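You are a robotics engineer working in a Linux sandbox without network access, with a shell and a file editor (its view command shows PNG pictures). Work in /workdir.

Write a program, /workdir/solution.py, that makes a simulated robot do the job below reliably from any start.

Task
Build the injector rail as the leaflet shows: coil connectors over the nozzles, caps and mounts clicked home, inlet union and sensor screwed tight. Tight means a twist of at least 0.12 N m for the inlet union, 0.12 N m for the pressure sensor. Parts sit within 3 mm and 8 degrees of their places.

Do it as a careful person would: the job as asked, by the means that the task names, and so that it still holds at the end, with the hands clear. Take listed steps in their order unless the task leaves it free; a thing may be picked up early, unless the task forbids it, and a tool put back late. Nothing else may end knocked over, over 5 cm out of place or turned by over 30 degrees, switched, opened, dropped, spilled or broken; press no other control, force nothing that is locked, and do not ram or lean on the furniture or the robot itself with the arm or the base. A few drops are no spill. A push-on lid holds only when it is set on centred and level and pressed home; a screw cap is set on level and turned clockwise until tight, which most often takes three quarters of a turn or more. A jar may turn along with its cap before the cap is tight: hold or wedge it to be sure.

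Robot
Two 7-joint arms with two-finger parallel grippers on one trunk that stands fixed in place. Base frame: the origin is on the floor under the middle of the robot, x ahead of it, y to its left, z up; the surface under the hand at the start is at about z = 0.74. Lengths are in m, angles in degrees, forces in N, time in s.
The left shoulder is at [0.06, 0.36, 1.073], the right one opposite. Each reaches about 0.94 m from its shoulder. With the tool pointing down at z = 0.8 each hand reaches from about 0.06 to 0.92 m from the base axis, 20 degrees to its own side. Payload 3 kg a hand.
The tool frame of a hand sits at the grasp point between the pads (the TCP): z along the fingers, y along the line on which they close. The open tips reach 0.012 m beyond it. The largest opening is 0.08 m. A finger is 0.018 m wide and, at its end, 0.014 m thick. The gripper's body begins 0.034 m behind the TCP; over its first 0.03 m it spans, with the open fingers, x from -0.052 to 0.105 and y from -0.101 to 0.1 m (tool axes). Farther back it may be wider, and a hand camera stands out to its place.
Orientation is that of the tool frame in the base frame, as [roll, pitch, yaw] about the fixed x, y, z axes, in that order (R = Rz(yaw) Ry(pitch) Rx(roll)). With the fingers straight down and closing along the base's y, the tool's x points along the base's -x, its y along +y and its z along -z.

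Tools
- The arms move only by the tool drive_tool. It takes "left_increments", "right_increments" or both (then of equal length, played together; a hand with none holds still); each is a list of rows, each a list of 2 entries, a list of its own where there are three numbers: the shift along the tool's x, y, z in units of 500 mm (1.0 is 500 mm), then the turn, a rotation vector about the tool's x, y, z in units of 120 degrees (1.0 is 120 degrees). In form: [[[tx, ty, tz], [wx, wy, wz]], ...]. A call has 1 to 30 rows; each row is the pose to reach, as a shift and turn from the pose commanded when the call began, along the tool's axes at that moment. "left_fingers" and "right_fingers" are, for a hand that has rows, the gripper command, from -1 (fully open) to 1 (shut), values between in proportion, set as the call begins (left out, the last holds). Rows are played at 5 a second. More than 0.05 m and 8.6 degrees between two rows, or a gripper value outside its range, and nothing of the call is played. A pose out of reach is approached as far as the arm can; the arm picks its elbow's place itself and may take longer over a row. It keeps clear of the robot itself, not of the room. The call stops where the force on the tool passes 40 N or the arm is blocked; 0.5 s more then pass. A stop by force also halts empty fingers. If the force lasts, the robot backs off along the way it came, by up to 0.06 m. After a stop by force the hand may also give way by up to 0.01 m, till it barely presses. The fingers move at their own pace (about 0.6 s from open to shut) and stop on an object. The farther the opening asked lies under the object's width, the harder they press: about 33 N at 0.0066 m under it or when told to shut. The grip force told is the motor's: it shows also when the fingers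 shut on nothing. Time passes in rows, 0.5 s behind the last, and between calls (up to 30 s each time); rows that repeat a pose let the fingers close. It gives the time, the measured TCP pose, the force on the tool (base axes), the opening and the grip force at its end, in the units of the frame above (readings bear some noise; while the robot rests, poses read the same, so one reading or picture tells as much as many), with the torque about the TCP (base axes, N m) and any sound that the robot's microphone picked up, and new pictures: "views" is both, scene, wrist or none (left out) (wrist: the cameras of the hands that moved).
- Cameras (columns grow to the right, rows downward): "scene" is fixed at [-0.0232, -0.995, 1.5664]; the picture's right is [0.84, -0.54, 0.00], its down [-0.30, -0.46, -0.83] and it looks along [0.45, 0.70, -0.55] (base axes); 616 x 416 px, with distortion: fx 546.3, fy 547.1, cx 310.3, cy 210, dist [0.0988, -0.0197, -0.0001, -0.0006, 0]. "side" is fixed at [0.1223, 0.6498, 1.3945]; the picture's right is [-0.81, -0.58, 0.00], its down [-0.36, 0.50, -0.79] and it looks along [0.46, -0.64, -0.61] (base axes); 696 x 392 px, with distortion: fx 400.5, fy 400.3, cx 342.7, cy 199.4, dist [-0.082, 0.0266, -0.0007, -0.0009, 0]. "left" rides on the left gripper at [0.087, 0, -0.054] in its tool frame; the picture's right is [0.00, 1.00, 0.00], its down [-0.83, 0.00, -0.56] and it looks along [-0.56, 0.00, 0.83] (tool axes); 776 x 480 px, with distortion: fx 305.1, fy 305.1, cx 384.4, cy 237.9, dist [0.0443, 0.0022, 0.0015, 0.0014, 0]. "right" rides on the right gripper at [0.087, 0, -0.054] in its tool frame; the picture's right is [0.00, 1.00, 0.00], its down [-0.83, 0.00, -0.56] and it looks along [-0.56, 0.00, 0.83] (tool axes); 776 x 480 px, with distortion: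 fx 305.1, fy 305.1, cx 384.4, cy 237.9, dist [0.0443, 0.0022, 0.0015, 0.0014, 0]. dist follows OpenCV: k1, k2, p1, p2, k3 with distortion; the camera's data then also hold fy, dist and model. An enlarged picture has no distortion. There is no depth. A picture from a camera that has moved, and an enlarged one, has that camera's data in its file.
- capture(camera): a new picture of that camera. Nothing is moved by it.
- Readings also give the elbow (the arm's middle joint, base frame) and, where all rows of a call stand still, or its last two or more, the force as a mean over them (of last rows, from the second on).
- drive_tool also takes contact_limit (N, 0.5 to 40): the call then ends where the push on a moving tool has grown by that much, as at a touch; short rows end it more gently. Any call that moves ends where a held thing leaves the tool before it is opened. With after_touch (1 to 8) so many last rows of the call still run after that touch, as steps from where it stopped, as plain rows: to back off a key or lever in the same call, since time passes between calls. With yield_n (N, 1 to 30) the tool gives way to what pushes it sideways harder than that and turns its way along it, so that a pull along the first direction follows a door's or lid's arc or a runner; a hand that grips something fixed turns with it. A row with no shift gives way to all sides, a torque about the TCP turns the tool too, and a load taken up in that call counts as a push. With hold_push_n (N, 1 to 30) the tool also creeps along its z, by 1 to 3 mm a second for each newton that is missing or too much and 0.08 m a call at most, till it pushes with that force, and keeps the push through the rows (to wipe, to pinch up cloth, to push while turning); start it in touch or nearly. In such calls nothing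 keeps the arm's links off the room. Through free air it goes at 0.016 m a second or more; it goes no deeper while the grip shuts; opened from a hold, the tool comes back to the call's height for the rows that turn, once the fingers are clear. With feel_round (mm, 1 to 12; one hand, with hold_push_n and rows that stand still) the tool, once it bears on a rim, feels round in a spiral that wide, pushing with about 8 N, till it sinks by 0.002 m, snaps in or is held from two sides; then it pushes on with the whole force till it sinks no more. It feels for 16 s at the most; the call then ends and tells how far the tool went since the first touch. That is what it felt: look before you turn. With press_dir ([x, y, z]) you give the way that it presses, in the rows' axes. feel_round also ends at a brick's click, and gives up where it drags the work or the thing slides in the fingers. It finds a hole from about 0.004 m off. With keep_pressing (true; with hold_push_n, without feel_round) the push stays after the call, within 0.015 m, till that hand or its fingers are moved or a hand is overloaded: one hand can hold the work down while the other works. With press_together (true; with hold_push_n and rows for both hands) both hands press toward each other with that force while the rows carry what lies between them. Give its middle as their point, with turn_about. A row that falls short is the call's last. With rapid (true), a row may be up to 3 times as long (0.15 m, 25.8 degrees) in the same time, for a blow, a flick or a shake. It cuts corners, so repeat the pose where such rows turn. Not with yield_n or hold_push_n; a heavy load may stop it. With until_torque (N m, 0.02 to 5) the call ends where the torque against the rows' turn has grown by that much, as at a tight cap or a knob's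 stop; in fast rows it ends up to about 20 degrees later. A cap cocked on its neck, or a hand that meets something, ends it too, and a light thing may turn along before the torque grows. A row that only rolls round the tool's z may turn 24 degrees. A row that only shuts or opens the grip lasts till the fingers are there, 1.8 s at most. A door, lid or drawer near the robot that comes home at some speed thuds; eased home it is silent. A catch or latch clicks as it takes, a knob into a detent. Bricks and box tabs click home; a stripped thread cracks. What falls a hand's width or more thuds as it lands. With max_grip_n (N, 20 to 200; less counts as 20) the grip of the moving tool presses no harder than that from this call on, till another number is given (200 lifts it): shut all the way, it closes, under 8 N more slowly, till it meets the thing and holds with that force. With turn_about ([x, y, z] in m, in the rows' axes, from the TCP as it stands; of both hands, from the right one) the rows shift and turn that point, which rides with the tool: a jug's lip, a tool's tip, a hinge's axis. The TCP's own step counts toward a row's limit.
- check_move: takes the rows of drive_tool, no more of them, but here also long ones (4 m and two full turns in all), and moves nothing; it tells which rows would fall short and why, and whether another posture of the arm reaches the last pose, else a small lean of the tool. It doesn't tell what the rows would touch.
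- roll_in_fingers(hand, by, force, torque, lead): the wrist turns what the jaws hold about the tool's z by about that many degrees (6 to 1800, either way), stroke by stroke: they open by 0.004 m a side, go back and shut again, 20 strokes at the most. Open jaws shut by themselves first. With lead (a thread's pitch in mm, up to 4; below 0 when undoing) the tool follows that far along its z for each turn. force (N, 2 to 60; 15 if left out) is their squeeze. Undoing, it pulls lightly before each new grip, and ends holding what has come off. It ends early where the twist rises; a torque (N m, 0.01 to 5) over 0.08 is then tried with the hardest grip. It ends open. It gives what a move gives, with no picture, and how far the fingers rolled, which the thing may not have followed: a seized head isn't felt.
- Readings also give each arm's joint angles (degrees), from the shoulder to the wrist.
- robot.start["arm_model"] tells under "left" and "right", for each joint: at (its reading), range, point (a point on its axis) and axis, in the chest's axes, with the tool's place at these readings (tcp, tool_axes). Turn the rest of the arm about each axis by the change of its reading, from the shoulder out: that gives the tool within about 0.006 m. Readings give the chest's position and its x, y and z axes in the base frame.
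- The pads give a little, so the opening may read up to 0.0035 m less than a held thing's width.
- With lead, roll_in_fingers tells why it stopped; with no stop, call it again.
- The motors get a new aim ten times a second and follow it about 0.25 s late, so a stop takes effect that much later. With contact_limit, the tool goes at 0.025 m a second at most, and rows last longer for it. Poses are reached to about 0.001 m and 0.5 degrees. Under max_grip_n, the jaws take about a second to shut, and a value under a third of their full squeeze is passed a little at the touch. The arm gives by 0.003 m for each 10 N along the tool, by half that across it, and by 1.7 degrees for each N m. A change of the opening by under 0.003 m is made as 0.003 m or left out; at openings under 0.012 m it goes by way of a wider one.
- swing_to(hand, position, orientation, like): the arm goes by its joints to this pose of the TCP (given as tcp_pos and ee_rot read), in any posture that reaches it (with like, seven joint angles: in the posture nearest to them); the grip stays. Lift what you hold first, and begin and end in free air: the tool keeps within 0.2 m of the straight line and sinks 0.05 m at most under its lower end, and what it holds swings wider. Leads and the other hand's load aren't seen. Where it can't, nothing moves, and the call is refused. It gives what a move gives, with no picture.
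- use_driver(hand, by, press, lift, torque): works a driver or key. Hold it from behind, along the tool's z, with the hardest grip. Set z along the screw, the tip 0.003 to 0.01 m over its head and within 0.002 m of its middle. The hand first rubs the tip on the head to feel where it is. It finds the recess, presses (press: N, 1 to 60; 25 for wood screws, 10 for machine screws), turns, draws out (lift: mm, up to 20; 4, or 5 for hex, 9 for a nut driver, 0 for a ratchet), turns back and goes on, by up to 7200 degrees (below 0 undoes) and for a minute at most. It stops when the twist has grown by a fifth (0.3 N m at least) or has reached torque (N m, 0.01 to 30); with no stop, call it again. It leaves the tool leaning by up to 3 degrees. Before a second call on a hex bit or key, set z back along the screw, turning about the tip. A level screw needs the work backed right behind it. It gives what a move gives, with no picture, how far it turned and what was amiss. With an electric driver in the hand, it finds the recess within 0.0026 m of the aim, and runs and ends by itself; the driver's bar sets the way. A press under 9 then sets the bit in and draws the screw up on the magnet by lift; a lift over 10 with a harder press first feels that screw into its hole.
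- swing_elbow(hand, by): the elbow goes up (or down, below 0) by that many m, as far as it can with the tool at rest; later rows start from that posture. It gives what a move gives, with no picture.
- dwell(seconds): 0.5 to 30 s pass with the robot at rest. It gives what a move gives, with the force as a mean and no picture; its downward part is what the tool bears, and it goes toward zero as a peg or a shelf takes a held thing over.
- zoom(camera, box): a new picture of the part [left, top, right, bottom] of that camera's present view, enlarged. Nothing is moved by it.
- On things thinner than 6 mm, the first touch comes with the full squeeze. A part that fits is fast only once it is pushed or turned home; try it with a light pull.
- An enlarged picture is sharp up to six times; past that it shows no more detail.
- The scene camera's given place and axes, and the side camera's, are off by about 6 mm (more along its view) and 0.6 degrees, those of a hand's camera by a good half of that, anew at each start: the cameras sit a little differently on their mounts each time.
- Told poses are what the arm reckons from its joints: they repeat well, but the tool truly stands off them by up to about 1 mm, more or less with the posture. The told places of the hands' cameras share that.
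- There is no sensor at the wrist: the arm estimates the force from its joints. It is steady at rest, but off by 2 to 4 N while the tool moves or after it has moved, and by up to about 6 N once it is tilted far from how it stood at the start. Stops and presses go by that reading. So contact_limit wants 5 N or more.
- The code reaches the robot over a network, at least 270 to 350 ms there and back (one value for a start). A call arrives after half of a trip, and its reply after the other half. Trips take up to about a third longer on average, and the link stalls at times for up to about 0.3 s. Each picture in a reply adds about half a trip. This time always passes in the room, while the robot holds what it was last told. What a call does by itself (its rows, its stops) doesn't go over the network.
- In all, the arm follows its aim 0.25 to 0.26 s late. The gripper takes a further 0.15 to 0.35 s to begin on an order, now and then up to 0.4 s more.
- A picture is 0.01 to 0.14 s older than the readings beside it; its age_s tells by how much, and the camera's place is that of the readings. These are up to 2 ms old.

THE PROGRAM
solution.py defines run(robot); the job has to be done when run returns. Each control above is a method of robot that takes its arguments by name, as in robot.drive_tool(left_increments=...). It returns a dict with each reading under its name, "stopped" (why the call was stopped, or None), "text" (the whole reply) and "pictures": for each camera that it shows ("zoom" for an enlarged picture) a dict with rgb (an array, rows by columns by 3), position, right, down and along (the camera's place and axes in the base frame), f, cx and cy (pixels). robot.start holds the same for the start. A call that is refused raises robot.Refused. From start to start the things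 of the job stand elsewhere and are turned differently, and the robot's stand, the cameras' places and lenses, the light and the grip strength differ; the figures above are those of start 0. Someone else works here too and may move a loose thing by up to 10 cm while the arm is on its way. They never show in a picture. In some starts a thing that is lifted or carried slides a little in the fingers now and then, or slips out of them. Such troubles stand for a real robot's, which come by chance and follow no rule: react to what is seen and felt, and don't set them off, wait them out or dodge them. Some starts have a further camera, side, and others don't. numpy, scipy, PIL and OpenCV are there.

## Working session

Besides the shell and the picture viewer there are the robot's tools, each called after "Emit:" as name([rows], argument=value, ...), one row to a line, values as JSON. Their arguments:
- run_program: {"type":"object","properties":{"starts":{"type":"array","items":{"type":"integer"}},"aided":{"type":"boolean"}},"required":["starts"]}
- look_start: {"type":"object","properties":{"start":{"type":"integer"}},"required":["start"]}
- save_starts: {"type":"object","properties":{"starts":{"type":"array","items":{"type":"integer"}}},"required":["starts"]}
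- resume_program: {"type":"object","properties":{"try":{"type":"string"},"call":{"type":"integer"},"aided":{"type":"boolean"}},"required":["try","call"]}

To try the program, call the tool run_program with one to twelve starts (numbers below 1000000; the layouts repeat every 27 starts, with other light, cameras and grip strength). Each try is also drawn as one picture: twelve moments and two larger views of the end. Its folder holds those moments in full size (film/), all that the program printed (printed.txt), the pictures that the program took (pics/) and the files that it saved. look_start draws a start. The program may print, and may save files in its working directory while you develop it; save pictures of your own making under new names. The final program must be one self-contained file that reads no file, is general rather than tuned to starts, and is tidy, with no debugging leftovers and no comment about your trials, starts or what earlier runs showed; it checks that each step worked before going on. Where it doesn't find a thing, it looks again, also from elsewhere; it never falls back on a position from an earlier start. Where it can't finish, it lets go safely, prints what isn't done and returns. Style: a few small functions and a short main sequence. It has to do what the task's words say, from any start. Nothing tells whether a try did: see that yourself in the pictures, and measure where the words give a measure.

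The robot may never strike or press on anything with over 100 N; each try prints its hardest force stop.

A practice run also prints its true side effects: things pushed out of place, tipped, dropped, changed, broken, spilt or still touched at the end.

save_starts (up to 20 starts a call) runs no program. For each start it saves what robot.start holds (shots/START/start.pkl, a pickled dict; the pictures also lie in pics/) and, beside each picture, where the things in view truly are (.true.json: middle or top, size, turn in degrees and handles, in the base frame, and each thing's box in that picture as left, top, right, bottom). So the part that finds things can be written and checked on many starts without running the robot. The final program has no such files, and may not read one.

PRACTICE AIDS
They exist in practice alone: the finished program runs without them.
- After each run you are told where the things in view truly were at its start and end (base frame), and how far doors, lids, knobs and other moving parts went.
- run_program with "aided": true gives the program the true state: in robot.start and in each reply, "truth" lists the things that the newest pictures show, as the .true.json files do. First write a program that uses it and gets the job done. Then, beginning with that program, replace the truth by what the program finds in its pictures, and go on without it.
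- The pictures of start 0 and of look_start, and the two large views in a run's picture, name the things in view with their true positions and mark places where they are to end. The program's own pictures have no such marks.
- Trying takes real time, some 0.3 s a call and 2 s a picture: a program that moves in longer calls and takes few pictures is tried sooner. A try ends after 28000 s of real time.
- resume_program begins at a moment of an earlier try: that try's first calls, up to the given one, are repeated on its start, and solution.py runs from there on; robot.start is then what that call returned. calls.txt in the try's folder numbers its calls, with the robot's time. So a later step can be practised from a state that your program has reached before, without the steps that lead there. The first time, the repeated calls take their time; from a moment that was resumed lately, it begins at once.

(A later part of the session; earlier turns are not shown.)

```bash
cd /workdir; ls; wc dev/src/*.py; cat dev/build.sh
```

```text
dev
pics
runs
shots
solution.py
start0
  177   801  6591 dev/src/a_geometry.py
  136   794  5792 dev/src/b_shapes.py
  291  1850 14691 dev/src/c_vision.py
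  205  1141  9985 dev/src/d_arm.py
  207  1229 10286 dev/src/e_bench.py
  243  1589 11878 dev/src/f_plan.py
  390  1723 14795 dev/src/g_steps.py
   86   368  5439 dev/src/z_dev.py
 1735  9495 79457 total
#!/bin/bash
# build.sh            -> dev/sol.py only
# build.sh dev [code] -> solution.py with logging (+ extra code line)
# build.sh final      -> clean solution.py
cd /workdir/dev; cat src/[a-y]_*.py > sol.py
if [ "$1" = dev ]; then cat sol.py src/z_dev.py > ../solution.py; echo "$2" >> ../solution.py; fi
if [ "$1" = final ]; then cp sol.py ../solution.py; fi
```

```bash
cd /workdir/dev/src; cat g_steps.py
```

```text
# ---------------------------------------------------------------- moving about

def rise(arm):
    """Goes straight up. After a press, part of the first stroke only takes the push off."""
    for _ in range(3):
        if arm.tool[2, 3] > CRUISE - 5:
            return
        arm.drive(raised(arm.tool), step=20, settle=1)
    raise Setback(f"the {arm.name} hand cannot rise")


def lower(arm, goal, **options):
    """Lowers the tool, slowly over the last stretch. Tells why it stopped, if it did."""
    return (arm.drive(moved(goal, 12 * Z), step=5, settle=0, contact_limit=8, **options)
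            or arm.drive(goal, step=2, settle=1, contact_limit=8))


def travel(bench, arm, goal):
    rise(arm)
    if near(arm.tool, goal, 6, 6):
        return
    for route in routes(bench, arm, goal):
        with suppress(Refusal):
            for tool, joints in route:
                if not near(arm.tool, tool, 6, 6):
                    arm.swing(tool, joints)
            return
    raise Setback(f"the {arm.name} arm has no safe way to go")


def go_over(bench, arm, tool):
    """Parks the other arm and brings this one above a tool pose."""
    bench.errand = arm, raised(tool)
    travel(bench, arm.other, arm.other.park)
    travel(bench, arm, raised(tool))


def calibrate(bench, arm):
    for x in (400, 440, 480):
        go_over(bench, arm, down((x, 250 * arm.side, TABLE + 160), 0, -30))
        if arm.calibrate():
            return


def scan_from(bench, x, y, yaw=0, mapping=False):
    """Scans the table from above a place, if an arm can safely get there."""
    y = np.clip(y, bench.table.right + 130, bench.table.left - 130)
    arm, tool = bench.arms[int(y < 0)], down((x, y, TABLE + 230), yaw)
    if can_take(bench, arm, tool):
        with suppress(Setback):
            go_over(bench, arm, tool)
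            scan(bench, arm, mapping)


def survey(bench):
    for arm in bench.arms:
        calibrate(bench, arm)
        for x, y in (420, 90), (640, 90), (640, 320), (420, 320), (420, 550), (640, 550):
            if bench.table.holds(np.array([x, (y - 80) * arm.side, TABLE]), 0):
                scan_from(bench, x, y * arm.side, mapping=True)


def look_round(bench, kind):
    """Looks from where the hand is, then from all sides. Tells whether the rail and all such parts are found."""
    def found():
        return not {RAIL, kind} & set(bench.missing())

    arm = min(bench.arms, key=lambda arm: (arm.parked, not arm.held))
    point = place(arm.tool)
    go_over(bench, arm, arm.tool)
    scan(bench, arm)
    sights = box((420, 570, 720), np.arange(bench.table.right + 150, bench.table.left, 190), [TABLE])
    for yaw, sight in itertools.product((0, 90, -90), sorted(sights, key=lambda sight: norm(sight - point))):
        if not found():
            scan_from(bench, *sight[:2], yaw)
    return found()


# ---------------------------------------------------------------- handling parts

def close_on(arm, thing):
    """Shuts the fingers on a thing and checks by their opening that they have it."""
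    held = as_held(thing, arm.tool)
    widths = np.ptp(span(held)), np.ptp(span(thing, arm.tool))
    arm.grip(0)
    if not max(min(widths) - 6, 3) < arm.opening < max(widths) + 3:
        arm.grip(max(widths) + SPARE)
        raise Setback(f"the {arm.name} hand did not get hold of the {thing.kind.name}")
    arm.held = held


def take(arm, thing, tool, opening):
    if stopped := lower(arm, tool, opening=opening):
        raise Setback(f"the {arm.name} hand met something beside the {thing.kind.name}: {stopped}")
    close_on(arm, thing)


def let_go(arm):
    if arm.held:
        arm.grip(np.ptp(span(arm.held)) + SPARE)
    rise(arm)


def pick(bench, thing, arm, tool, opening):
    """Picks a part up, unless a last look shows that it lies otherwise than planned for."""
    go_over(bench, arm, tool)
    level = thing.cloud[:, 2].min()
    found = identify(bench.look(arm, thing.middle, 45, but=thing), thing.middle, [thing.kind],
                     level=level if level > TABLE + 6 else TABLE)
    if not found:
        bench.loose.remove(thing)
        raise Setback(f"the {thing.kind.name} is not where it was")
    shift, turn = found.middle - thing.middle, rotvec(found.at @ inv(thing.at))[2]
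    changed = norm(shift) > 5 or abs(turn) > 10 or angle(axis(found.at), axis(thing.at)) > 15
    thing.at = found.at
    if not changed:
        take(arm, thing, moved(tool, shift * (1, 1, 0), turn * Z), opening)
        bench.loose.remove(thing)
        rise(arm)


def bare_place(bench, arm, suits=None, keep_off=()):
    """A tool pose at which to set the held part down, if possible such that it suits what comes next."""
    tools = rest_poses(bench, arm, keep_off)
    tools = list(itertools.islice(tools, 40 if suits else 1))
    if not tools:
        raise Setback(f"there is no room for the {arm.held.kind.name}")
    return next((tool for tool in tools if suits and suits(Thing(arm.held.kind, tool @ arm.held.at))), tools[0])


def check_grip(bench, arm):
    """Tells whether the held part sits as before. If not, it is taken over bare table to be measured."""
    at = arm.sight_held()
    steady = arm.held.distance(at) < 2.5
    if not steady:
        go_over(bench, arm, bare_place(bench, arm))
        at = arm.sight_held()
    arm.held.at = at
    return steady


def set_down(bench, arm, **wishes):
    tool = bare_place(bench, arm, **wishes)
    go_over(bench, arm, tool)
    lower(arm, moved(tool, -1 * Z))
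    bench.loose.append(arm.load)
    let_go(arm)


def taking_height(held):
    """How far up a part held across the other hand has to grip to clear the holding fingers."""
    return max(held.kind.top, apply(inv(held.at), box((-9, 9), [0], (-6, TIP)))[:, 2].max() + TIP + 0.6)


def can_hand_over(bench, giver, seat):
    held = giver.held
    return (held.kind.flank and angle(axis(held.at), -X) < 25 and taking_height(held) < held.kind.top + 4.5
            and seat_pose(bench, giver.other, seat, from_above(held.kind)))


def hand_over(bench, giver, seat):
    """Passes a part held across by its foot to the other hand, which takes it by its top."""
    def taking(part):
        return down(apply(part.at, taking_height(giver.held) * Z), bearing(-axis(part.at)), part.tilt)

    taker, kind = giver.other, seat.kind
    point = max(box((420, 480, 540, 600), [0], [CRUISE + 25]),
                key=lambda point: min(norm((bench.rail.cloud - point)[:, :2], axis=1).min(), 80))
    meeting = down(point, -90 * giver.side, 45)
    go_over(bench, giver, meeting)
    check_grip(bench, giver)
    if not can_hand_over(bench, giver, seat):
        return
    go_over(bench, giver, meeting)
    part = giver.load
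    travel(bench, taker, taking(part) @ pose(-90 * Z))
    try:
        taker.reach(taking(part) @ pose(-28 * Z), step=20, opening=36)
        view = taker.look(part.middle, 32)
        view.screens.append((finger_shape(round(giver.opening)), giver.tool))
        score, part.at = fit(view, kind.shape, [part.at], 6, (2, 2, 2, 1, 1, 1), unit(part.middle - view.eye))
        if score < 0.42 or taker.drive(taking(part), step=4, settle=1, contact_limit=6):
            raise Setback(f"the {kind.name} could not be taken over")
        close_on(taker, part)
    finally:
        empty = giver if taker.held else taker
        empty.grip(36)
        empty.drive(empty.tool @ pose(-60 * Z), step=20, settle=0)


def sight_rail(bench, arm, point, radius):
    """Measures the rail anew, round a point on it."""
    rail = bench.rail
    if not follow(bench, arm, rail, apply(rail.at, point), radius):
        bench.loose.remove(rail)
        raise Setback("the rail is not where it was")


def draw_rail_near(bench, goal, arm, tool, opening):
    """Takes the next step to bring all seats within reach: clears the rail's way, or slides it."""
    rail = bench.rail
    if blocking := in_the_way(bench, goal):
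        thing, arm, tool, opening = any_pick(bench, blocking)
        pick(bench, thing, arm, tool, opening)
        if arm.held:
            set_down(bench, arm, keep_off=swept(rail, goal))
        return
    hold = inv(rail.at) @ tool
    go_over(bench, arm, tool)
    sight_rail(bench, arm, place(hold), 110)
    take(arm, rail, rail.at @ hold, opening)
    try:
        arm.drive(goal @ hold, step=3, contact_limit=20)
        rail.at = arm.tool @ inv(hold)
    finally:
        let_go(arm)
    sight_rail(bench, arm, place(hold), 110)


# ---------------------------------------------------------------- fitting parts

def aim(bench, arm, seat, height):
    """The tool pose that has the held part in line with its seat, its foot at that height."""
    heading = 0 if seat.kind is COIL else bearing(axis(inv(bench.rail.at) @ arm.load.at, 0))
    return bench.rail.at @ pose((*seat.spot, height), heading * Z) @ inv(arm.held.at)


def foot_height(bench, arm):
    return place(inv(bench.rail.at) @ arm.load.at)[2]


def go_over_seat(bench, arm, seat):
    if not (planned := seat_pose(bench, arm, seat, arm.held)):
        raise Setback(f"the {seat.kind.name} cannot be put in as it is held")
    go_over(bench, arm, planned[1])


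def come_to_seat(bench, arm, seat):
    go_over_seat(bench, arm, seat)
    sight_rail(bench, arm, seat.mouth, 110)
    go_over_seat(bench, arm, seat)
    arm.reach(aim(bench, arm, seat, seat.kind.mouth + 11), step=5, contact_limit=8)


def line_up(bench, arm, seat):
    """Brings the held part just above its seat, measuring the grip and the rail on the way."""
    come_to_seat(bench, arm, seat)
    if not check_grip(bench, arm):
        come_to_seat(bench, arm, seat)
    sight_rail(bench, arm, seat.mouth, 60)
    arm.reach(aim(bench, arm, seat, seat.kind.mouth + 8))


def slide_in(bench, arm, seat):
    """Lowers the held part into its seat, feeling for the way in if it lands on the rim."""
    kind = seat.kind
    depth = kind.home + kind.drop - 2
    arm.drive(aim(bench, arm, seat, depth), step=2, contact_limit=8)
    if foot_height(bench, arm) > kind.mouth - 1.5:
        arm.push(10, feel_round=4)
        height = foot_height(bench, arm)
        if height > kind.mouth + (1.5 if kind.joint == "screw" else -1.5):    # a thread catches at once
            raise Setback(f"the {kind.name} did not go into its seat")
        if kind.joint == "loose":
            arm.drive(moved(arm.tool, (depth - height) * Z), step=2, contact_limit=8)


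def screw(arm):
    """Turns the held part until the twist rises. Tells whether it is tight."""
    for _ in range(4):
        if stopped := arm.call("roll_in_fingers", hand=arm.name, by=1440, force=30, torque=0.18, lead=1.5):
            return "torque asked" in stopped
    return False


def fasten(arm, seat):
    """Clicks or screws home the part that the hand holds in its seat, and lets go of it."""
    centred = norm(arm.held.middle[:2]) < 1.8 and angle(axis(arm.held.at), -Z) < 5
    try:
        if seat.kind.joint == "click":
            arm.push(30, settle=7)
            seat.fastened = "snap" in arm.heard or "click" in arm.heard
        elif seat.kind.joint == "screw" and centred:
            seat.fastened = screw(arm)
    finally:
        let_go(arm)


def insert(bench, arm, seat):
    go_over_seat(bench, arm, seat)
    check_grip(bench, arm)
    try:
        line_up(bench, arm, seat)
        arm.heard = ""
        slide_in(bench, arm, seat)
        fasten(arm, seat)
    finally:
        seat.filled = not arm.held


def inspect(bench, seat):
    """Looks whether a part sits in its seat as it should, and takes hold of it again if it is not fast."""
    kind = seat.kind
    if not (visit := best_pick([seat], lambda seat: seat_visits(bench, seat))):
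        raise Setback(f"the seat of the {kind.name} is out of reach")
    _, arm, tool, opening = visit
    hold = inv(bench.rail.at) @ tool
    go_over(bench, arm, tool)
    sight_rail(bench, arm, seat.mouth, 80)
    seated = bench.seated(seat)
    view = bench.look(arm, apply(bench.rail.at, seat.mouth), 80, but=seat)
    view.screens = [screen for screen in view.screens if screen[0] is not RAIL.shape]
    seat.filled = presence(view, bench.rail, seated) > 0.08 or seat.fastened
    if not seat.filled:
        raise Setback(f"the {kind.name} is not in its seat")
    if kind is COIL:
        guesses = [seated.at @ pose(turn=turn * Z) for turn in range(0, 360, 10)]
        at = fit(view, kind.shape, guesses, 1, (0.3, 0.3, 1, 0.5, 0.5, 6))[1]
        if not near(at, seated.at, 3, 5):
            seat.filled = False
            bench.loose.append(Thing(kind, at))
            raise Setback("the coil sits askew")
    seat.checked = seat.fastened or kind.joint == "loose"
    if not seat.checked:
        take(arm, seated, bench.rail.at @ hold, opening)
        fasten(arm, seat)


def advance(bench, seat):
    """Takes the next step toward a finished seat."""
    arm = next((arm for arm in bench.arms if arm.held), None)
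    if arm and (seat.filled or arm.held.kind is not seat.kind):
        set_down(bench, arm)
    elif arm and seat_pose(bench, arm, seat, arm.held):
        insert(bench, arm, seat)
    elif arm and can_hand_over(bench, arm, seat):
        hand_over(bench, arm, seat)
    elif arm:
        set_down(bench, arm, suits=lambda thing: any(direct_picks(bench, thing, seat)))
    elif seat.filled:
        inspect(bench, seat)
    elif slide := rail_slide(bench):
        draw_rail_near(bench, *slide)
    else:
        pick(bench, *next_pick(bench, seat))


def complete(bench, seat):
    """Works on a seat until it is checked; after a setback, looks round and goes on from what is seen."""
    upset, setbacks = seat.kind in bench.missing(), 0
    for _ in range(40):
        try:
            if upset and not look_round(bench, seat.kind):
                break
            advance(bench, seat)
            upset = False
        except Setback as setback:
            print(f"Setback: {setback}.")
            arm, goal = bench.errand
            arm.failed.append(goal)
            upset, setbacks = True, setbacks + 1
        if seat.checked or setbacks > 10:
            break
    for arm in bench.arms:
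        arm.failed.clear()
    if not seat.checked:
        raise Setback(f"the {seat.kind.name} could not be fitted")


def stand_clear(bench):
    for arm in bench.arms:
        with suppress(Setback):
            if arm.held:
                set_down(bench, arm)
        with suppress(Setback):
            go_over(bench, arm, arm.park)


def run(robot):
    bench = Bench(robot)
    try:
        survey(bench)
        for seat in bench.seats:
            complete(bench, seat)
        print("The rail is built.")
    except Setback as setback:
        print(f"Stopped: {setback}. Not done:", ", ".join(seat.kind.name for seat in bench.seats if not seat.checked))
    stand_clear(bench)
```

```bash
cd /workdir/dev/src; cat a_geometry.py d_arm.py z_dev.py
```

```text
"""Builds the injector rail: mounts, union and sensor, plungers, coils, caps.

Things are found by fitting their shapes to the hand cameras' pictures. A part that lies on
its side is stood up by passing it from one hand to the other.
Lengths are in mm and angles in degrees; a pose is a 4 x 4 matrix.
"""
import itertools
from contextlib import suppress
from copy import copy
from dataclasses import dataclass
from functools import cache, cached_property
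from operator import itemgetter

import cv2
import numpy as np
from numpy.linalg import inv, norm
from scipy import ndimage
from scipy.spatial import ConvexHull
from scipy.spatial.transform import Rotation

X, Y, Z = np.eye(3)
first = itemgetter(0)
TABLE = 740.0


class Setback(Exception):
    """A step did not work."""


class Refusal(Setback):
    """The robot would not do a step; nothing moved."""


# ---------------------------------------------------------------- geometry

def pose(shift=(0, 0, 0), turn=(0, 0, 0)):
    matrix = np.eye(4)
    matrix[:3, :3] = cv2.Rodrigues(np.radians(np.array(turn, float)))[0]
    matrix[:3, 3] = shift
    return matrix


def place(matrix):
    return matrix[:3, 3].copy()


def axis(matrix, index=2):
    return matrix[:3, index].copy()


def rotvec(matrix):
    return Rotation.from_matrix(matrix[:3, :3]).as_rotvec(degrees=True)


def apply(matrix, points):
    return np.asarray(points) @ matrix[:3, :3].T + matrix[:3, 3]


def moved(matrix, shift=(0, 0, 0), turn=(0, 0, 0)):
    """The pose shifted, and turned about its own origin, along the outer axes."""
    return pose(place(matrix) + shift, turn) @ pose(-place(matrix)) @ matrix


def unit(vectors):
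    return vectors / (norm(vectors, axis=-1, keepdims=True) + 1e-12)


def angle(a, b):
    return np.degrees(np.arccos(np.clip(unit(a) @ unit(b), -1, 1)))


def bearing(vector):
    return np.degrees(np.arctan2(vector[1], vector[0]))


def wrap(degrees):
    return (degrees + 180) % 360 - 180


def near(a, b, distance, degrees=181):
    return norm(place(a) - place(b)) < distance and norm(rotvec(inv(a) @ b)) < degrees


def ramp(values, zero, one):
    return np.clip((values - zero) / (one - zero), 0, 1)


def box(xs, ys, zs):
    return np.array(list(itertools.product(xs, ys, zs)), float)


def lathe(*profile, at=(0, 0), sides=32):
    """Corners of a convex turned piece, from its (height, radius) profile."""
    turns = np.arange(sides) * 2 * np.pi / sides
    return np.array([(at[0] + r * np.cos(t), at[1] + r * np.sin(t), z)
                     for z, r in profile for t in turns])


def edge_samples(hull, step):
    """Rows of point, direction and the normals of the two faces, along a convex piece's edges."""
    rows = []
    for face, others in enumerate(hull.neighbors):
        for corner, other in enumerate(others):
            normals = hull.equations[[face, other], :3]
            if other > face and normals[0] @ normals[1] < 0.9999:
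                a, b = hull.points[np.delete(hull.simplices[face], corner)]
                count = max(1, round(norm(b - a) / step))
                rows += [[a + (b - a) * (k + 0.5) / count, unit(b - a), *normals]
                         for k in range(count)]
    return rows


def skin_samples(hull, step):
    """Rows of point and normal, spread over a convex piece's faces."""
    triangles = hull.points[hull.simplices]
    sides = triangles[:, 1:] - triangles[:, :1]
    area = np.cumsum(norm(np.cross(sides[:, 0], sides[:, 1]), axis=1)) / 2
    faces = np.searchsorted(area, np.arange(step ** 2 / 2, area[-1], step ** 2))
    shares = np.random.default_rng(0).dirichlet([1, 1, 1], len(faces))
    return np.stack([np.einsum("ij,ijk->ik", shares, triangles[faces]),
                     hull.equations[faces, :3]], axis=1)


def bounds(hull):
    """The planes of a convex piece's faces and of the box round it."""
    sides = np.column_stack([np.vstack([np.eye(3), -np.eye(3)]),
                             np.concatenate([-hull.max_bound, hull.min_bound])])
    return np.unique(np.vstack([hull.equations, sides]).round(4), axis=0)


class Shape:
    """A body made of convex pieces, each given as (colour, corners)."""

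    def __init__(self, *pieces, step=1.5):
        hulls = [ConvexHull(corners) for _, corners in pieces]
        skins = [skin_samples(hull, 2 * step) for hull in hulls]
        self.step = step
        self.pieces = [corners for _, corners in pieces]
        self.planes = [bounds(hull) for hull in hulls]
        self.edges = np.array([row for hull in hulls for row in edge_samples(hull, step)])
        self.skin = np.vstack(skins)
        self.colours = np.repeat([colour for colour, _ in pieces], [len(s) for s in skins])
        self.corners = np.vstack(self.pieces)
        points = np.vstack([self.corners, self.edges[:, 0], self.skin[:, 0]])
        self.cloud = points[np.unique(points // (2 * step), axis=0, return_index=True)[1]]
        self.length = self.corners[:, 2].max()
        self.middle = (self.corners.min(0) + self.corners.max(0)) / 2
        self.radius = norm(self.corners - self.middle, axis=1).max()

    def hides(self, points, eye, skin=0.9):
        """Which points lie behind or inside the body, as seen from the eye."""
        hidden = np.zeros(len(points), bool)
        for planes in self.planes:
            near = points @ planes[:, :3].T + planes[:, 3] + skin
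            far = planes[:, :3] @ eye + planes[:, 3] + skin
            cut = near / (near - far + 1e-9)
            enter = np.where(near > far, cut, 0).max(1, initial=0)
            hidden |= enter < np.where(near < far, cut, 1).min(1, initial=1)
        return hidden

    def outline(self, eye):
        """Points, directions and weights of the edges in sight; creases count less than rims."""
        facing = np.einsum("ijk,ik->ij", self.edges[:, 2:], eye - self.edges[:, 0]) > 0
        sharp = np.einsum("ij,ij->i", self.edges[:, 2], self.edges[:, 3]) < 0.9
        weights = np.where(facing.all(1), 0.5 * sharp, facing.any(1))
        seen = np.flatnonzero(weights)
        seen = seen[~self.hides(self.edges[seen, 0], eye)]
        return self.edges[seen, 0], self.edges[seen, 1], weights[seen]

    def face(self, eye, count=120):
        """Points, colours and apparent sizes of some patches of the surface in sight."""
        sizes = np.einsum("ij,ij->i", self.skin[:, 1], unit(eye - self.skin[:, 0]))
        seen = np.flatnonzero(sizes > 0.3)
        seen = seen[::1 + len(seen) // count]
        seen = seen[~self.hides(self.skin[seen, 0], eye)]
        return self.skin[seen, 0], self.colours[seen], sizes[seen]


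# ---------------------------------------------------------------- the arms

TIP = 12.4              # the fingertips beyond the grasp point
CRUISE = TABLE + 135    # the grasp point's height on the way, above all parts


def down(point, yaw=0, pitch=0):
    """A tool pose with the fingers down. Pitch swings them away from the camera's side."""
    return pose(point, yaw * Z) @ pose(turn=(180 - pitch) * Y)


def raised(tool, height=CRUISE):
    return moved(tool, max(0, height - tool[2, 3]) * Z)


def upright(tool):
    return down(place(tool), bearing(axis(tool, 1)) - 90)


def hand_boxes(opening):
    """The hand in the tool frame as boxes (x, y and z range): fingers, body, camera, wrist."""
    fingers = [((-wide, wide), sorted(side * (opening / 2 + np.array(thick))), long)
               for side in (-1, 1) for wide, thick, long in
               ((9, (0, 15), (-6, TIP)), (10, (0, 20), (-14, -6)), (10.5, (4, 26), (-34, -14)))]
    return np.array(fingers + [((-21, 21), (-102, 102), (-108, -33)), ((-52, 0), (-16, 16), (-85, -45)),
                               ((70, 112), (-25, 25), (-85, -48)), ((0, 80), (-10, 10), (-125, -70)),
                               ((-30, 30), (-90, 90), (-158, -103)), ((-45, 45), (-35, 35), (-200, -100))])


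@cache
def hand_corners(opening):
    return np.vstack([box(*ranges) for ranges in hand_boxes(opening)])


@cache
def finger_shape(opening):
    return Shape(*[("black", box(*ranges)) for ranges in hand_boxes(opening)[:7]], step=20)


class Chain:
    """An arm's joints."""

    def __init__(self, model, chest, side):
        self.side, self.rest, self.axes = side, np.array(model["at"]), unit(np.array(model["axis"]))
        self.points = 1000 * (np.array(model["point"]) + chest)
        self.tool = pose(1000 * (np.array(model["tcp"]) + chest), rotvec(np.array(model["tool_axes"]).T))
        self.low, self.high = (np.array(model["range"]) + (8, -8)).T
        self.low[2:4], self.high[2:4] = (-40, 42), (40, 171)    # elbow up, and never quite straight

    def frames(self, joints):
        """The tool's pose, and a point on each joint and its axis."""
        motion, points, axes = np.eye(4), [], []
        for point, way, turn in zip(self.points, self.axes, joints - self.rest):
            points.append(apply(motion, point))
            axes.append(motion[:3, :3] @ way)
            motion = motion @ pose(point, way * turn) @ pose(-point)
        return motion @ self.tool, np.array(points), np.array(axes)

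    def stance(self, tool):
        """Roughly how the arm stands for a tool pose: its heading, stretch and last joint."""
        reach = apply(tool, -207 * Z) - self.points[0]
        stretch = norm(reach - 88 * unit(reach - axis(tool) * (reach @ axis(tool))))
        roll = self.side * (bearing(axis(tool, 1)) - 90 - bearing(reach))
        return bearing(reach), stretch, wrap(roll + 45) - 45

    def strain(self, tool):
        """How awkward a tool pose is."""
        heading, stretch, roll = self.stance(tool)
        return (((stretch - 480) / 180) ** 4 + ((roll + 45) / 130) ** 4 + (heading / 45) ** 4
                + angle(axis(tool), -Z) / 15)

    def solve(self, tool):
        """Joint angles for a tool pose, or None."""
        heading, stretch, roll = self.stance(tool)
        joints = np.array([-self.side * heading, 15, 0, 120, 0, 45, roll])
        for _ in range(25 if stretch < 725 else 0):
            joints = joints.clip(self.low, self.high)
            now, points, axes = self.frames(joints)
            error = np.append(np.degrees(place(tool) - place(now)) / 300, rotvec(tool @ inv(now)))
            if norm(error) < 0.1:
                return joints
            effect = np.hstack([np.cross(axes, place(now) - points) / 300, axes]).T
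            ease = np.where((self.low < joints) & (joints < self.high), (1, 1, 0.2, 1, 1, 1, 1), 0.005)
            step = ease * (effect.T @ np.linalg.solve(effect * ease @ effect.T + 1e-4 * np.eye(6), error))
            joints = joints + step * min(1, 25 / abs(step).max())
        return None

    def balls(self, joints):
        """Centres and radii of balls that cover the elbow, the wrist and the hand's corners."""
        tool, points, axes = self.frames(joints)
        centres = np.vstack([points[3], points[5], points[5] + 75 * axes[5],
                             apply(tool, [-130 * Z, -230 * Z, *hand_corners(50)])])
        return centres, np.pad([110, 65, 55, 50, 65], (0, len(centres) - 5))


class Arm:
    """One arm with its hand and camera. What it holds is kept in the tool frame."""

    def __init__(self, robot, name, side):
        self.robot, self.name, self.side = robot, name, side
        self.chain = Chain(robot.start["arm_model"][name], robot.start["chest position"], side)
        self.park = down((380, 350 * side, TABLE + 290))
        self.other, self.held, self.heard, self.gains = None, None, "", 1
        self.failed = []    # poses above the places where something went wrong
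        self.read(robot.start)
        self.lens = lens = robot.start["pictures"][name]
        axes = np.column_stack([lens["right"], lens["down"], lens["along"]])
        self.mount = inv(self.tool) @ pose(1000 * np.array(lens["position"]), rotvec(axes))

    def read(self, reply):
        turn = Rotation.from_euler("xyz", reply[f"{self.name}_ee_rot"], degrees=True)
        self.tool = pose(1000 * np.array(reply[f"{self.name}_tcp_pos"]), turn.as_rotvec(degrees=True))
        self.joints = np.array(reply[f"{self.name}_joint angles"])
        self.opening = 1000 * reply[f"{self.name}_opening"]
        self.heard += "".join(line for line in reply["text"].splitlines() if line.startswith("heard"))

    @property
    def load(self):
        """The held part where it is in the room."""
        return Thing(self.held.kind, self.tool @ self.held.at)

    @property
    def parked(self):
        return norm(place(self.tool) - place(self.park)) < 10

    def call(self, control, **arguments):
        """Works a control of the robot and tells why it stopped, if it did."""
        try:
            reply = getattr(self.robot, control)(**arguments)
        except self.robot.Refused as refusal:
            raise Refusal(f"{control} was refused: {refusal}") from refusal
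        self.read(reply)
        self.other.read(reply)
        for arm in self, self.other:
            if arm.held and arm.opening < 3:
                name, arm.held = arm.held.kind.name, None
                raise Setback(f"the {name} slipped out of the {arm.name} hand")
        return reply["stopped"]

    def drive(self, goal, step=30, settle=2, opening=None, **options):
        """Moves the tool in a straight line, by that step in each row."""
        change = inv(self.tool) @ goal
        shift, turn = place(change), rotvec(change)
        count = int(min(max(norm(shift) / step, norm(turn) / 8) + 1, 30 - settle))
        shares = np.minimum(np.arange(1, count + settle + 1) / count, 1)
        options[f"{self.name}_increments"] = [[list(k * shift / 500), list(k * turn / 120)] for k in shares]
        if opening is not None:
            options[f"{self.name}_fingers"] = float(np.clip(1 - opening / 40, -1, 1))
        return self.call("drive_tool", **options)

    def reach(self, goal, **options):
        """Drives to a pose that has to be reached."""
        stopped = self.drive(goal, **options)
        if norm(place(goal) - place(self.tool)) > 2.5:
            raise Setback(f"the {self.name} hand fell short: {stopped or 'out of reach'}")

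    def push(self, force, **options):
        """Presses straight down."""
        self.drive(self.tool, hold_push_n=force, press_dir=list(-self.tool[2, :3]), **options)

    def swing(self, goal, joints):
        turn = Rotation.from_matrix(goal[:3, :3]).as_euler("xyz", degrees=True)
        stopped = self.call("swing_to", hand=self.name, position=list(place(goal) / 1000),
                            orientation=list(turn), like=list(joints))
        if stopped:
            raise Setback(f"the {self.name} arm was stopped: {stopped}")

    def grip(self, opening):
        if opening:
            self.held = None
        self.drive(self.tool, settle=1, opening=opening)

    def zoom(self, frame):
        picture = self.robot.zoom(camera=self.name, box=[round(edge) for edge in frame])["pictures"]["zoom"]
        return View(balanced(picture["rgb"], self.gains), picture["f"], (picture["cx"], picture["cy"]),
                    self.tool @ self.mount)

    def look(self, point=None, radius=0):
        """The camera's whole view, or the part of it round a point, enlarged."""
        half = centre = whole = np.array(self.lens["rgb"].shape[1::-1]) / 2
        if radius:
            *across, depth = apply(inv(self.tool @ self.mount), point)
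            ray = np.array(across) / max(depth, 30)
            pixel = self.lens["f"] * ray * (1 + self.lens.get("dist", [0])[0] * ray @ ray)
            half = whole * np.clip(radius * self.lens["f"] / max(depth, 30) / whole[1], 1 / 6, 1)
            centre = np.clip(pixel + (self.lens["cx"], self.lens["cy"]), half, 2 * whole - half)
        view = self.zoom([*(centre - half), *(centre + half)])
        view.screens = [(finger_shape(round(self.opening + 2)), self.tool)]
        return view

    def calibrate(self):
        """Learns the camera's colour cast from the table and its true place from the open fingers."""
        self.gains = white_balance(self.look().rgb[200:, 100:-100])
        views = [self.zoom(frame) for frame in ([20, 310, 295, 480], [474, 310, 749, 480])]
        score, fingers = Fingers().find([view.seen_from(self.tool) for view in views])
        if score > 0.5:
            self.mount = inv(fingers) @ self.mount
        return score > 0.5

    def sight_held(self):
        """How the held part seems to sit between the fingers."""
        view = self.look(self.load.middle, self.held.kind.shape.radius + 10)
        return fit_held(view.seen_from(self.tool), self.held)[1]


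# ================================================================ DEV LOGGING
import time, pickle, sys as _sys, functools
np.set_printoptions(precision=1,suppress=True,linewidth=200)
_G=globals(); _S=dict(n=0,v=0,t0=time.time(),clock=0,truth=None,d=0)
_F=open('log.txt','w'); _print=print
def _log(*a): _print(f"[{_S['n']} {_S['clock']:.0f}s]"+' '*_S['d'],*a,flush=True,file=_F)
def print(*a):
    _log('PRINT',*a)
    _print(f"[{_S['n']}]",*a)
def _d(x):
    if isinstance(x,Thing): return f"{x.kind.name}@{x.middle-TABLE*Z} t{x.tilt:.0f} h{bearing(axis(x.at,0)):.0f}"
    if isinstance(x,(Arm,Kind)): return x.name
    if isinstance(x,Seat): return f"{x.kind.name}{x.spot}"
    if isinstance(x,np.ndarray) and x.shape==(4,4): return f"{place(x)-TABLE*Z} y{wrap(bearing(axis(x,1))-90):.0f} p{np.degrees(np.arcsin(-x[2,0])):.0f}"
    if isinstance(x,(float,np.floating)): return f"{x:.2f}"
    if isinstance(x,Bench) or callable(x): return ''
    return str(x)
def _trace(name):
    f=_G[name]
    def g(*a,**k):
        _log(name.upper(),*[_d(x) for x in a]); _S['d']+=1
        try: return f(*a,**k)
        finally: _S['d']-=1
    _G[name]=g
for _n in 'pick hand_over set_down insert inspect look_round fasten draw_rail_near bare_place'.split():
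    if _n in _G: _trace(_n)
class _Robot:
    def __init__(s,r): s.r=r; s.start=r.start; s.Refused=r.Refused
    def __getattr__(s,n):
        def g(**k):
            _S['n']+=1
            try: o=getattr(s.r,n)(**k)
            except s.Refused as e: _log('  REFUSED',n,e,{a:np.array(b) for a,b in k.items() if 'incr' not in a}); raise
            _S['clock']=o.get('clock',_S['clock'])
            if o.get('truth'): _S['truth']=o['truth']
            if n!='zoom':
                x=[l for l in o['text'].split('\n') if l and not l.startswith(('left_','right_','chest','clock','truth','left joints','right joints'))]
                h=k.get('hand') or ('left' if 'left_increments' in k else 'right')
                if x or 'hold_push_n' in k or k.get(h+'_fingers')==1: _log('  <',n,h,np.array(o[h+'_tcp_pos'])*1000-TABLE*Z,'F',o[h+'_contact_force'],'op',round(o[h+'_opening']*1000,1),[l.replace('the force on the tool changed by as much as was asked; the commanded pose now lies on the row\'s line, as far along as the tool got','touch') for l in x])
            return o
        return g
_KN={id(k.shape):k for k in (RAIL,PLATE,*LEAFLET)}
def _snap(view,items,tag):
    im=np.clip(view.rgb,0,255).astype(np.uint8)
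    pickle.dump(dict(jpg=cv2.imencode('.jpg',im,[1,95])[1],focal=view.focal,centre=view.centre,camera=view.camera,items=[(k.name,at) for k,at in items],
        screens=[(_KN[id(s)].name if id(s) in _KN else round(-2*s.pieces[0][:,1].max()),at) for s,at in view.screens],truth=_S['truth']),open(f"v{_S['n']:04d}_{tag}.pkl",'wb'))
_fit=fit
def fit(view,shape,guesses,*a):
    s,at=_fit(view,shape,guesses,*a); who=_sys._getframe(1).f_code.co_name
    if who not in('identify','find_large'):
        _log('  fit',who,f'{s:.2f}',apply(at,shape.middle)-apply(guesses[0],shape.middle),rotvec(at@inv(guesses[0]))); _snap(view,[(_KN[id(shape)],at),(_KN[id(shape)],guesses[0])],who)
    _S.setdefault('fits',[]).append((round(float(s),2),_KN[id(shape)].name))
    return s,at
_fh=fit_held
def fit_held(view,held):
    s,at=_fh(view,held); _log('  fit check_grip',f'{s:.2f}',Thing(held.kind,at).middle-held.middle,rotvec(at@inv(held.at))); _snap(view,[(held.kind,at),(held.kind,held.at)],'check_grip'); return s,at
_identify=identify
def identify(view,point,*a,**k):
    _S['fits']=[]; t=_identify(view,point,*a,**k); _log('  identify',point-TABLE*Z,'->',_d(t),t and round(t.score,2),sorted(_S['fits'])[::-1][:2]); _snap(view,[(t.kind,t.at)] if t else [],'id'); return t
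_fp=find_parts
def find_parts(bench,arm,view): _snap(view,[],'scan'); _fp(bench,arm,view)
_scan=scan
def scan(bench,arm,*a,**k):
    _log('SCAN',arm.name,_d(arm.tool)); _scan(bench,arm,*a,**k); t=bench.table
    _log('  missing',[k.name for k in bench.missing()],'large',[_d(x) for x in bench.loose if not x.kind.spots],'table',t.near,t.right,t.left,t.far[(t.ys>t.right+30)&(t.ys<t.left-30)][::50])
_pres=presence
def presence(view,rail,seated):
    _snap(view,[(seated.kind,seated.at),(RAIL,rail.at)],'presence'); p=_pres(view,rail,seated); _log('  presence',seated.kind.name,f'{p:.2f}'); return p
_foot=foot_height
def foot_height(bench,arm):
    h=_foot(bench,arm); _log('  depth',round(arm.held.kind.mouth-h,1),'xy',place(inv(bench.rail.at)@arm.load.at)[:2]); return h
def _dump(bench,f):
    pickle.dump(dict(table={k:v for k,v in bench.table.__dict__.items() if k!='votes' or f=='survey.pkl'},poses=[(a.tool,a.joints,a.opening,a.failed) for a in bench.arms],loose=[(t.kind.name,t.at) for t in bench.loose],arms=[(a.mount,a.gains,a.held and (a.held.kind.name,a.held.at)) for a in bench.arms],seats=[(s.filled,s.fastened,s.checked) for s in bench.seats]),open(f,'wb'))
_survey=survey
class _Stop(Exception): pass
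def survey(bench):
    _S['bench']=bench; _survey(bench); _dump(bench,'survey.pkl'); _log('SURVEYED',len(bench.loose),'missing',[k.name for k in bench.missing()],f"real {time.time()-_S['t0']:.0f}")
    if _G.get('SURVEY_ONLY'): raise _Stop
_adv=advance
def advance(bench,seat): _dump(bench,f"b{_S['n']:04d}.pkl"); _adv(bench,seat)
_run=run
def run(robot):
    try: _run(_Robot(robot))
    except _Stop: pass
    print('END',f"real {time.time()-_S['t0']:.0f} cpu {time.process_time():.0f}")
```

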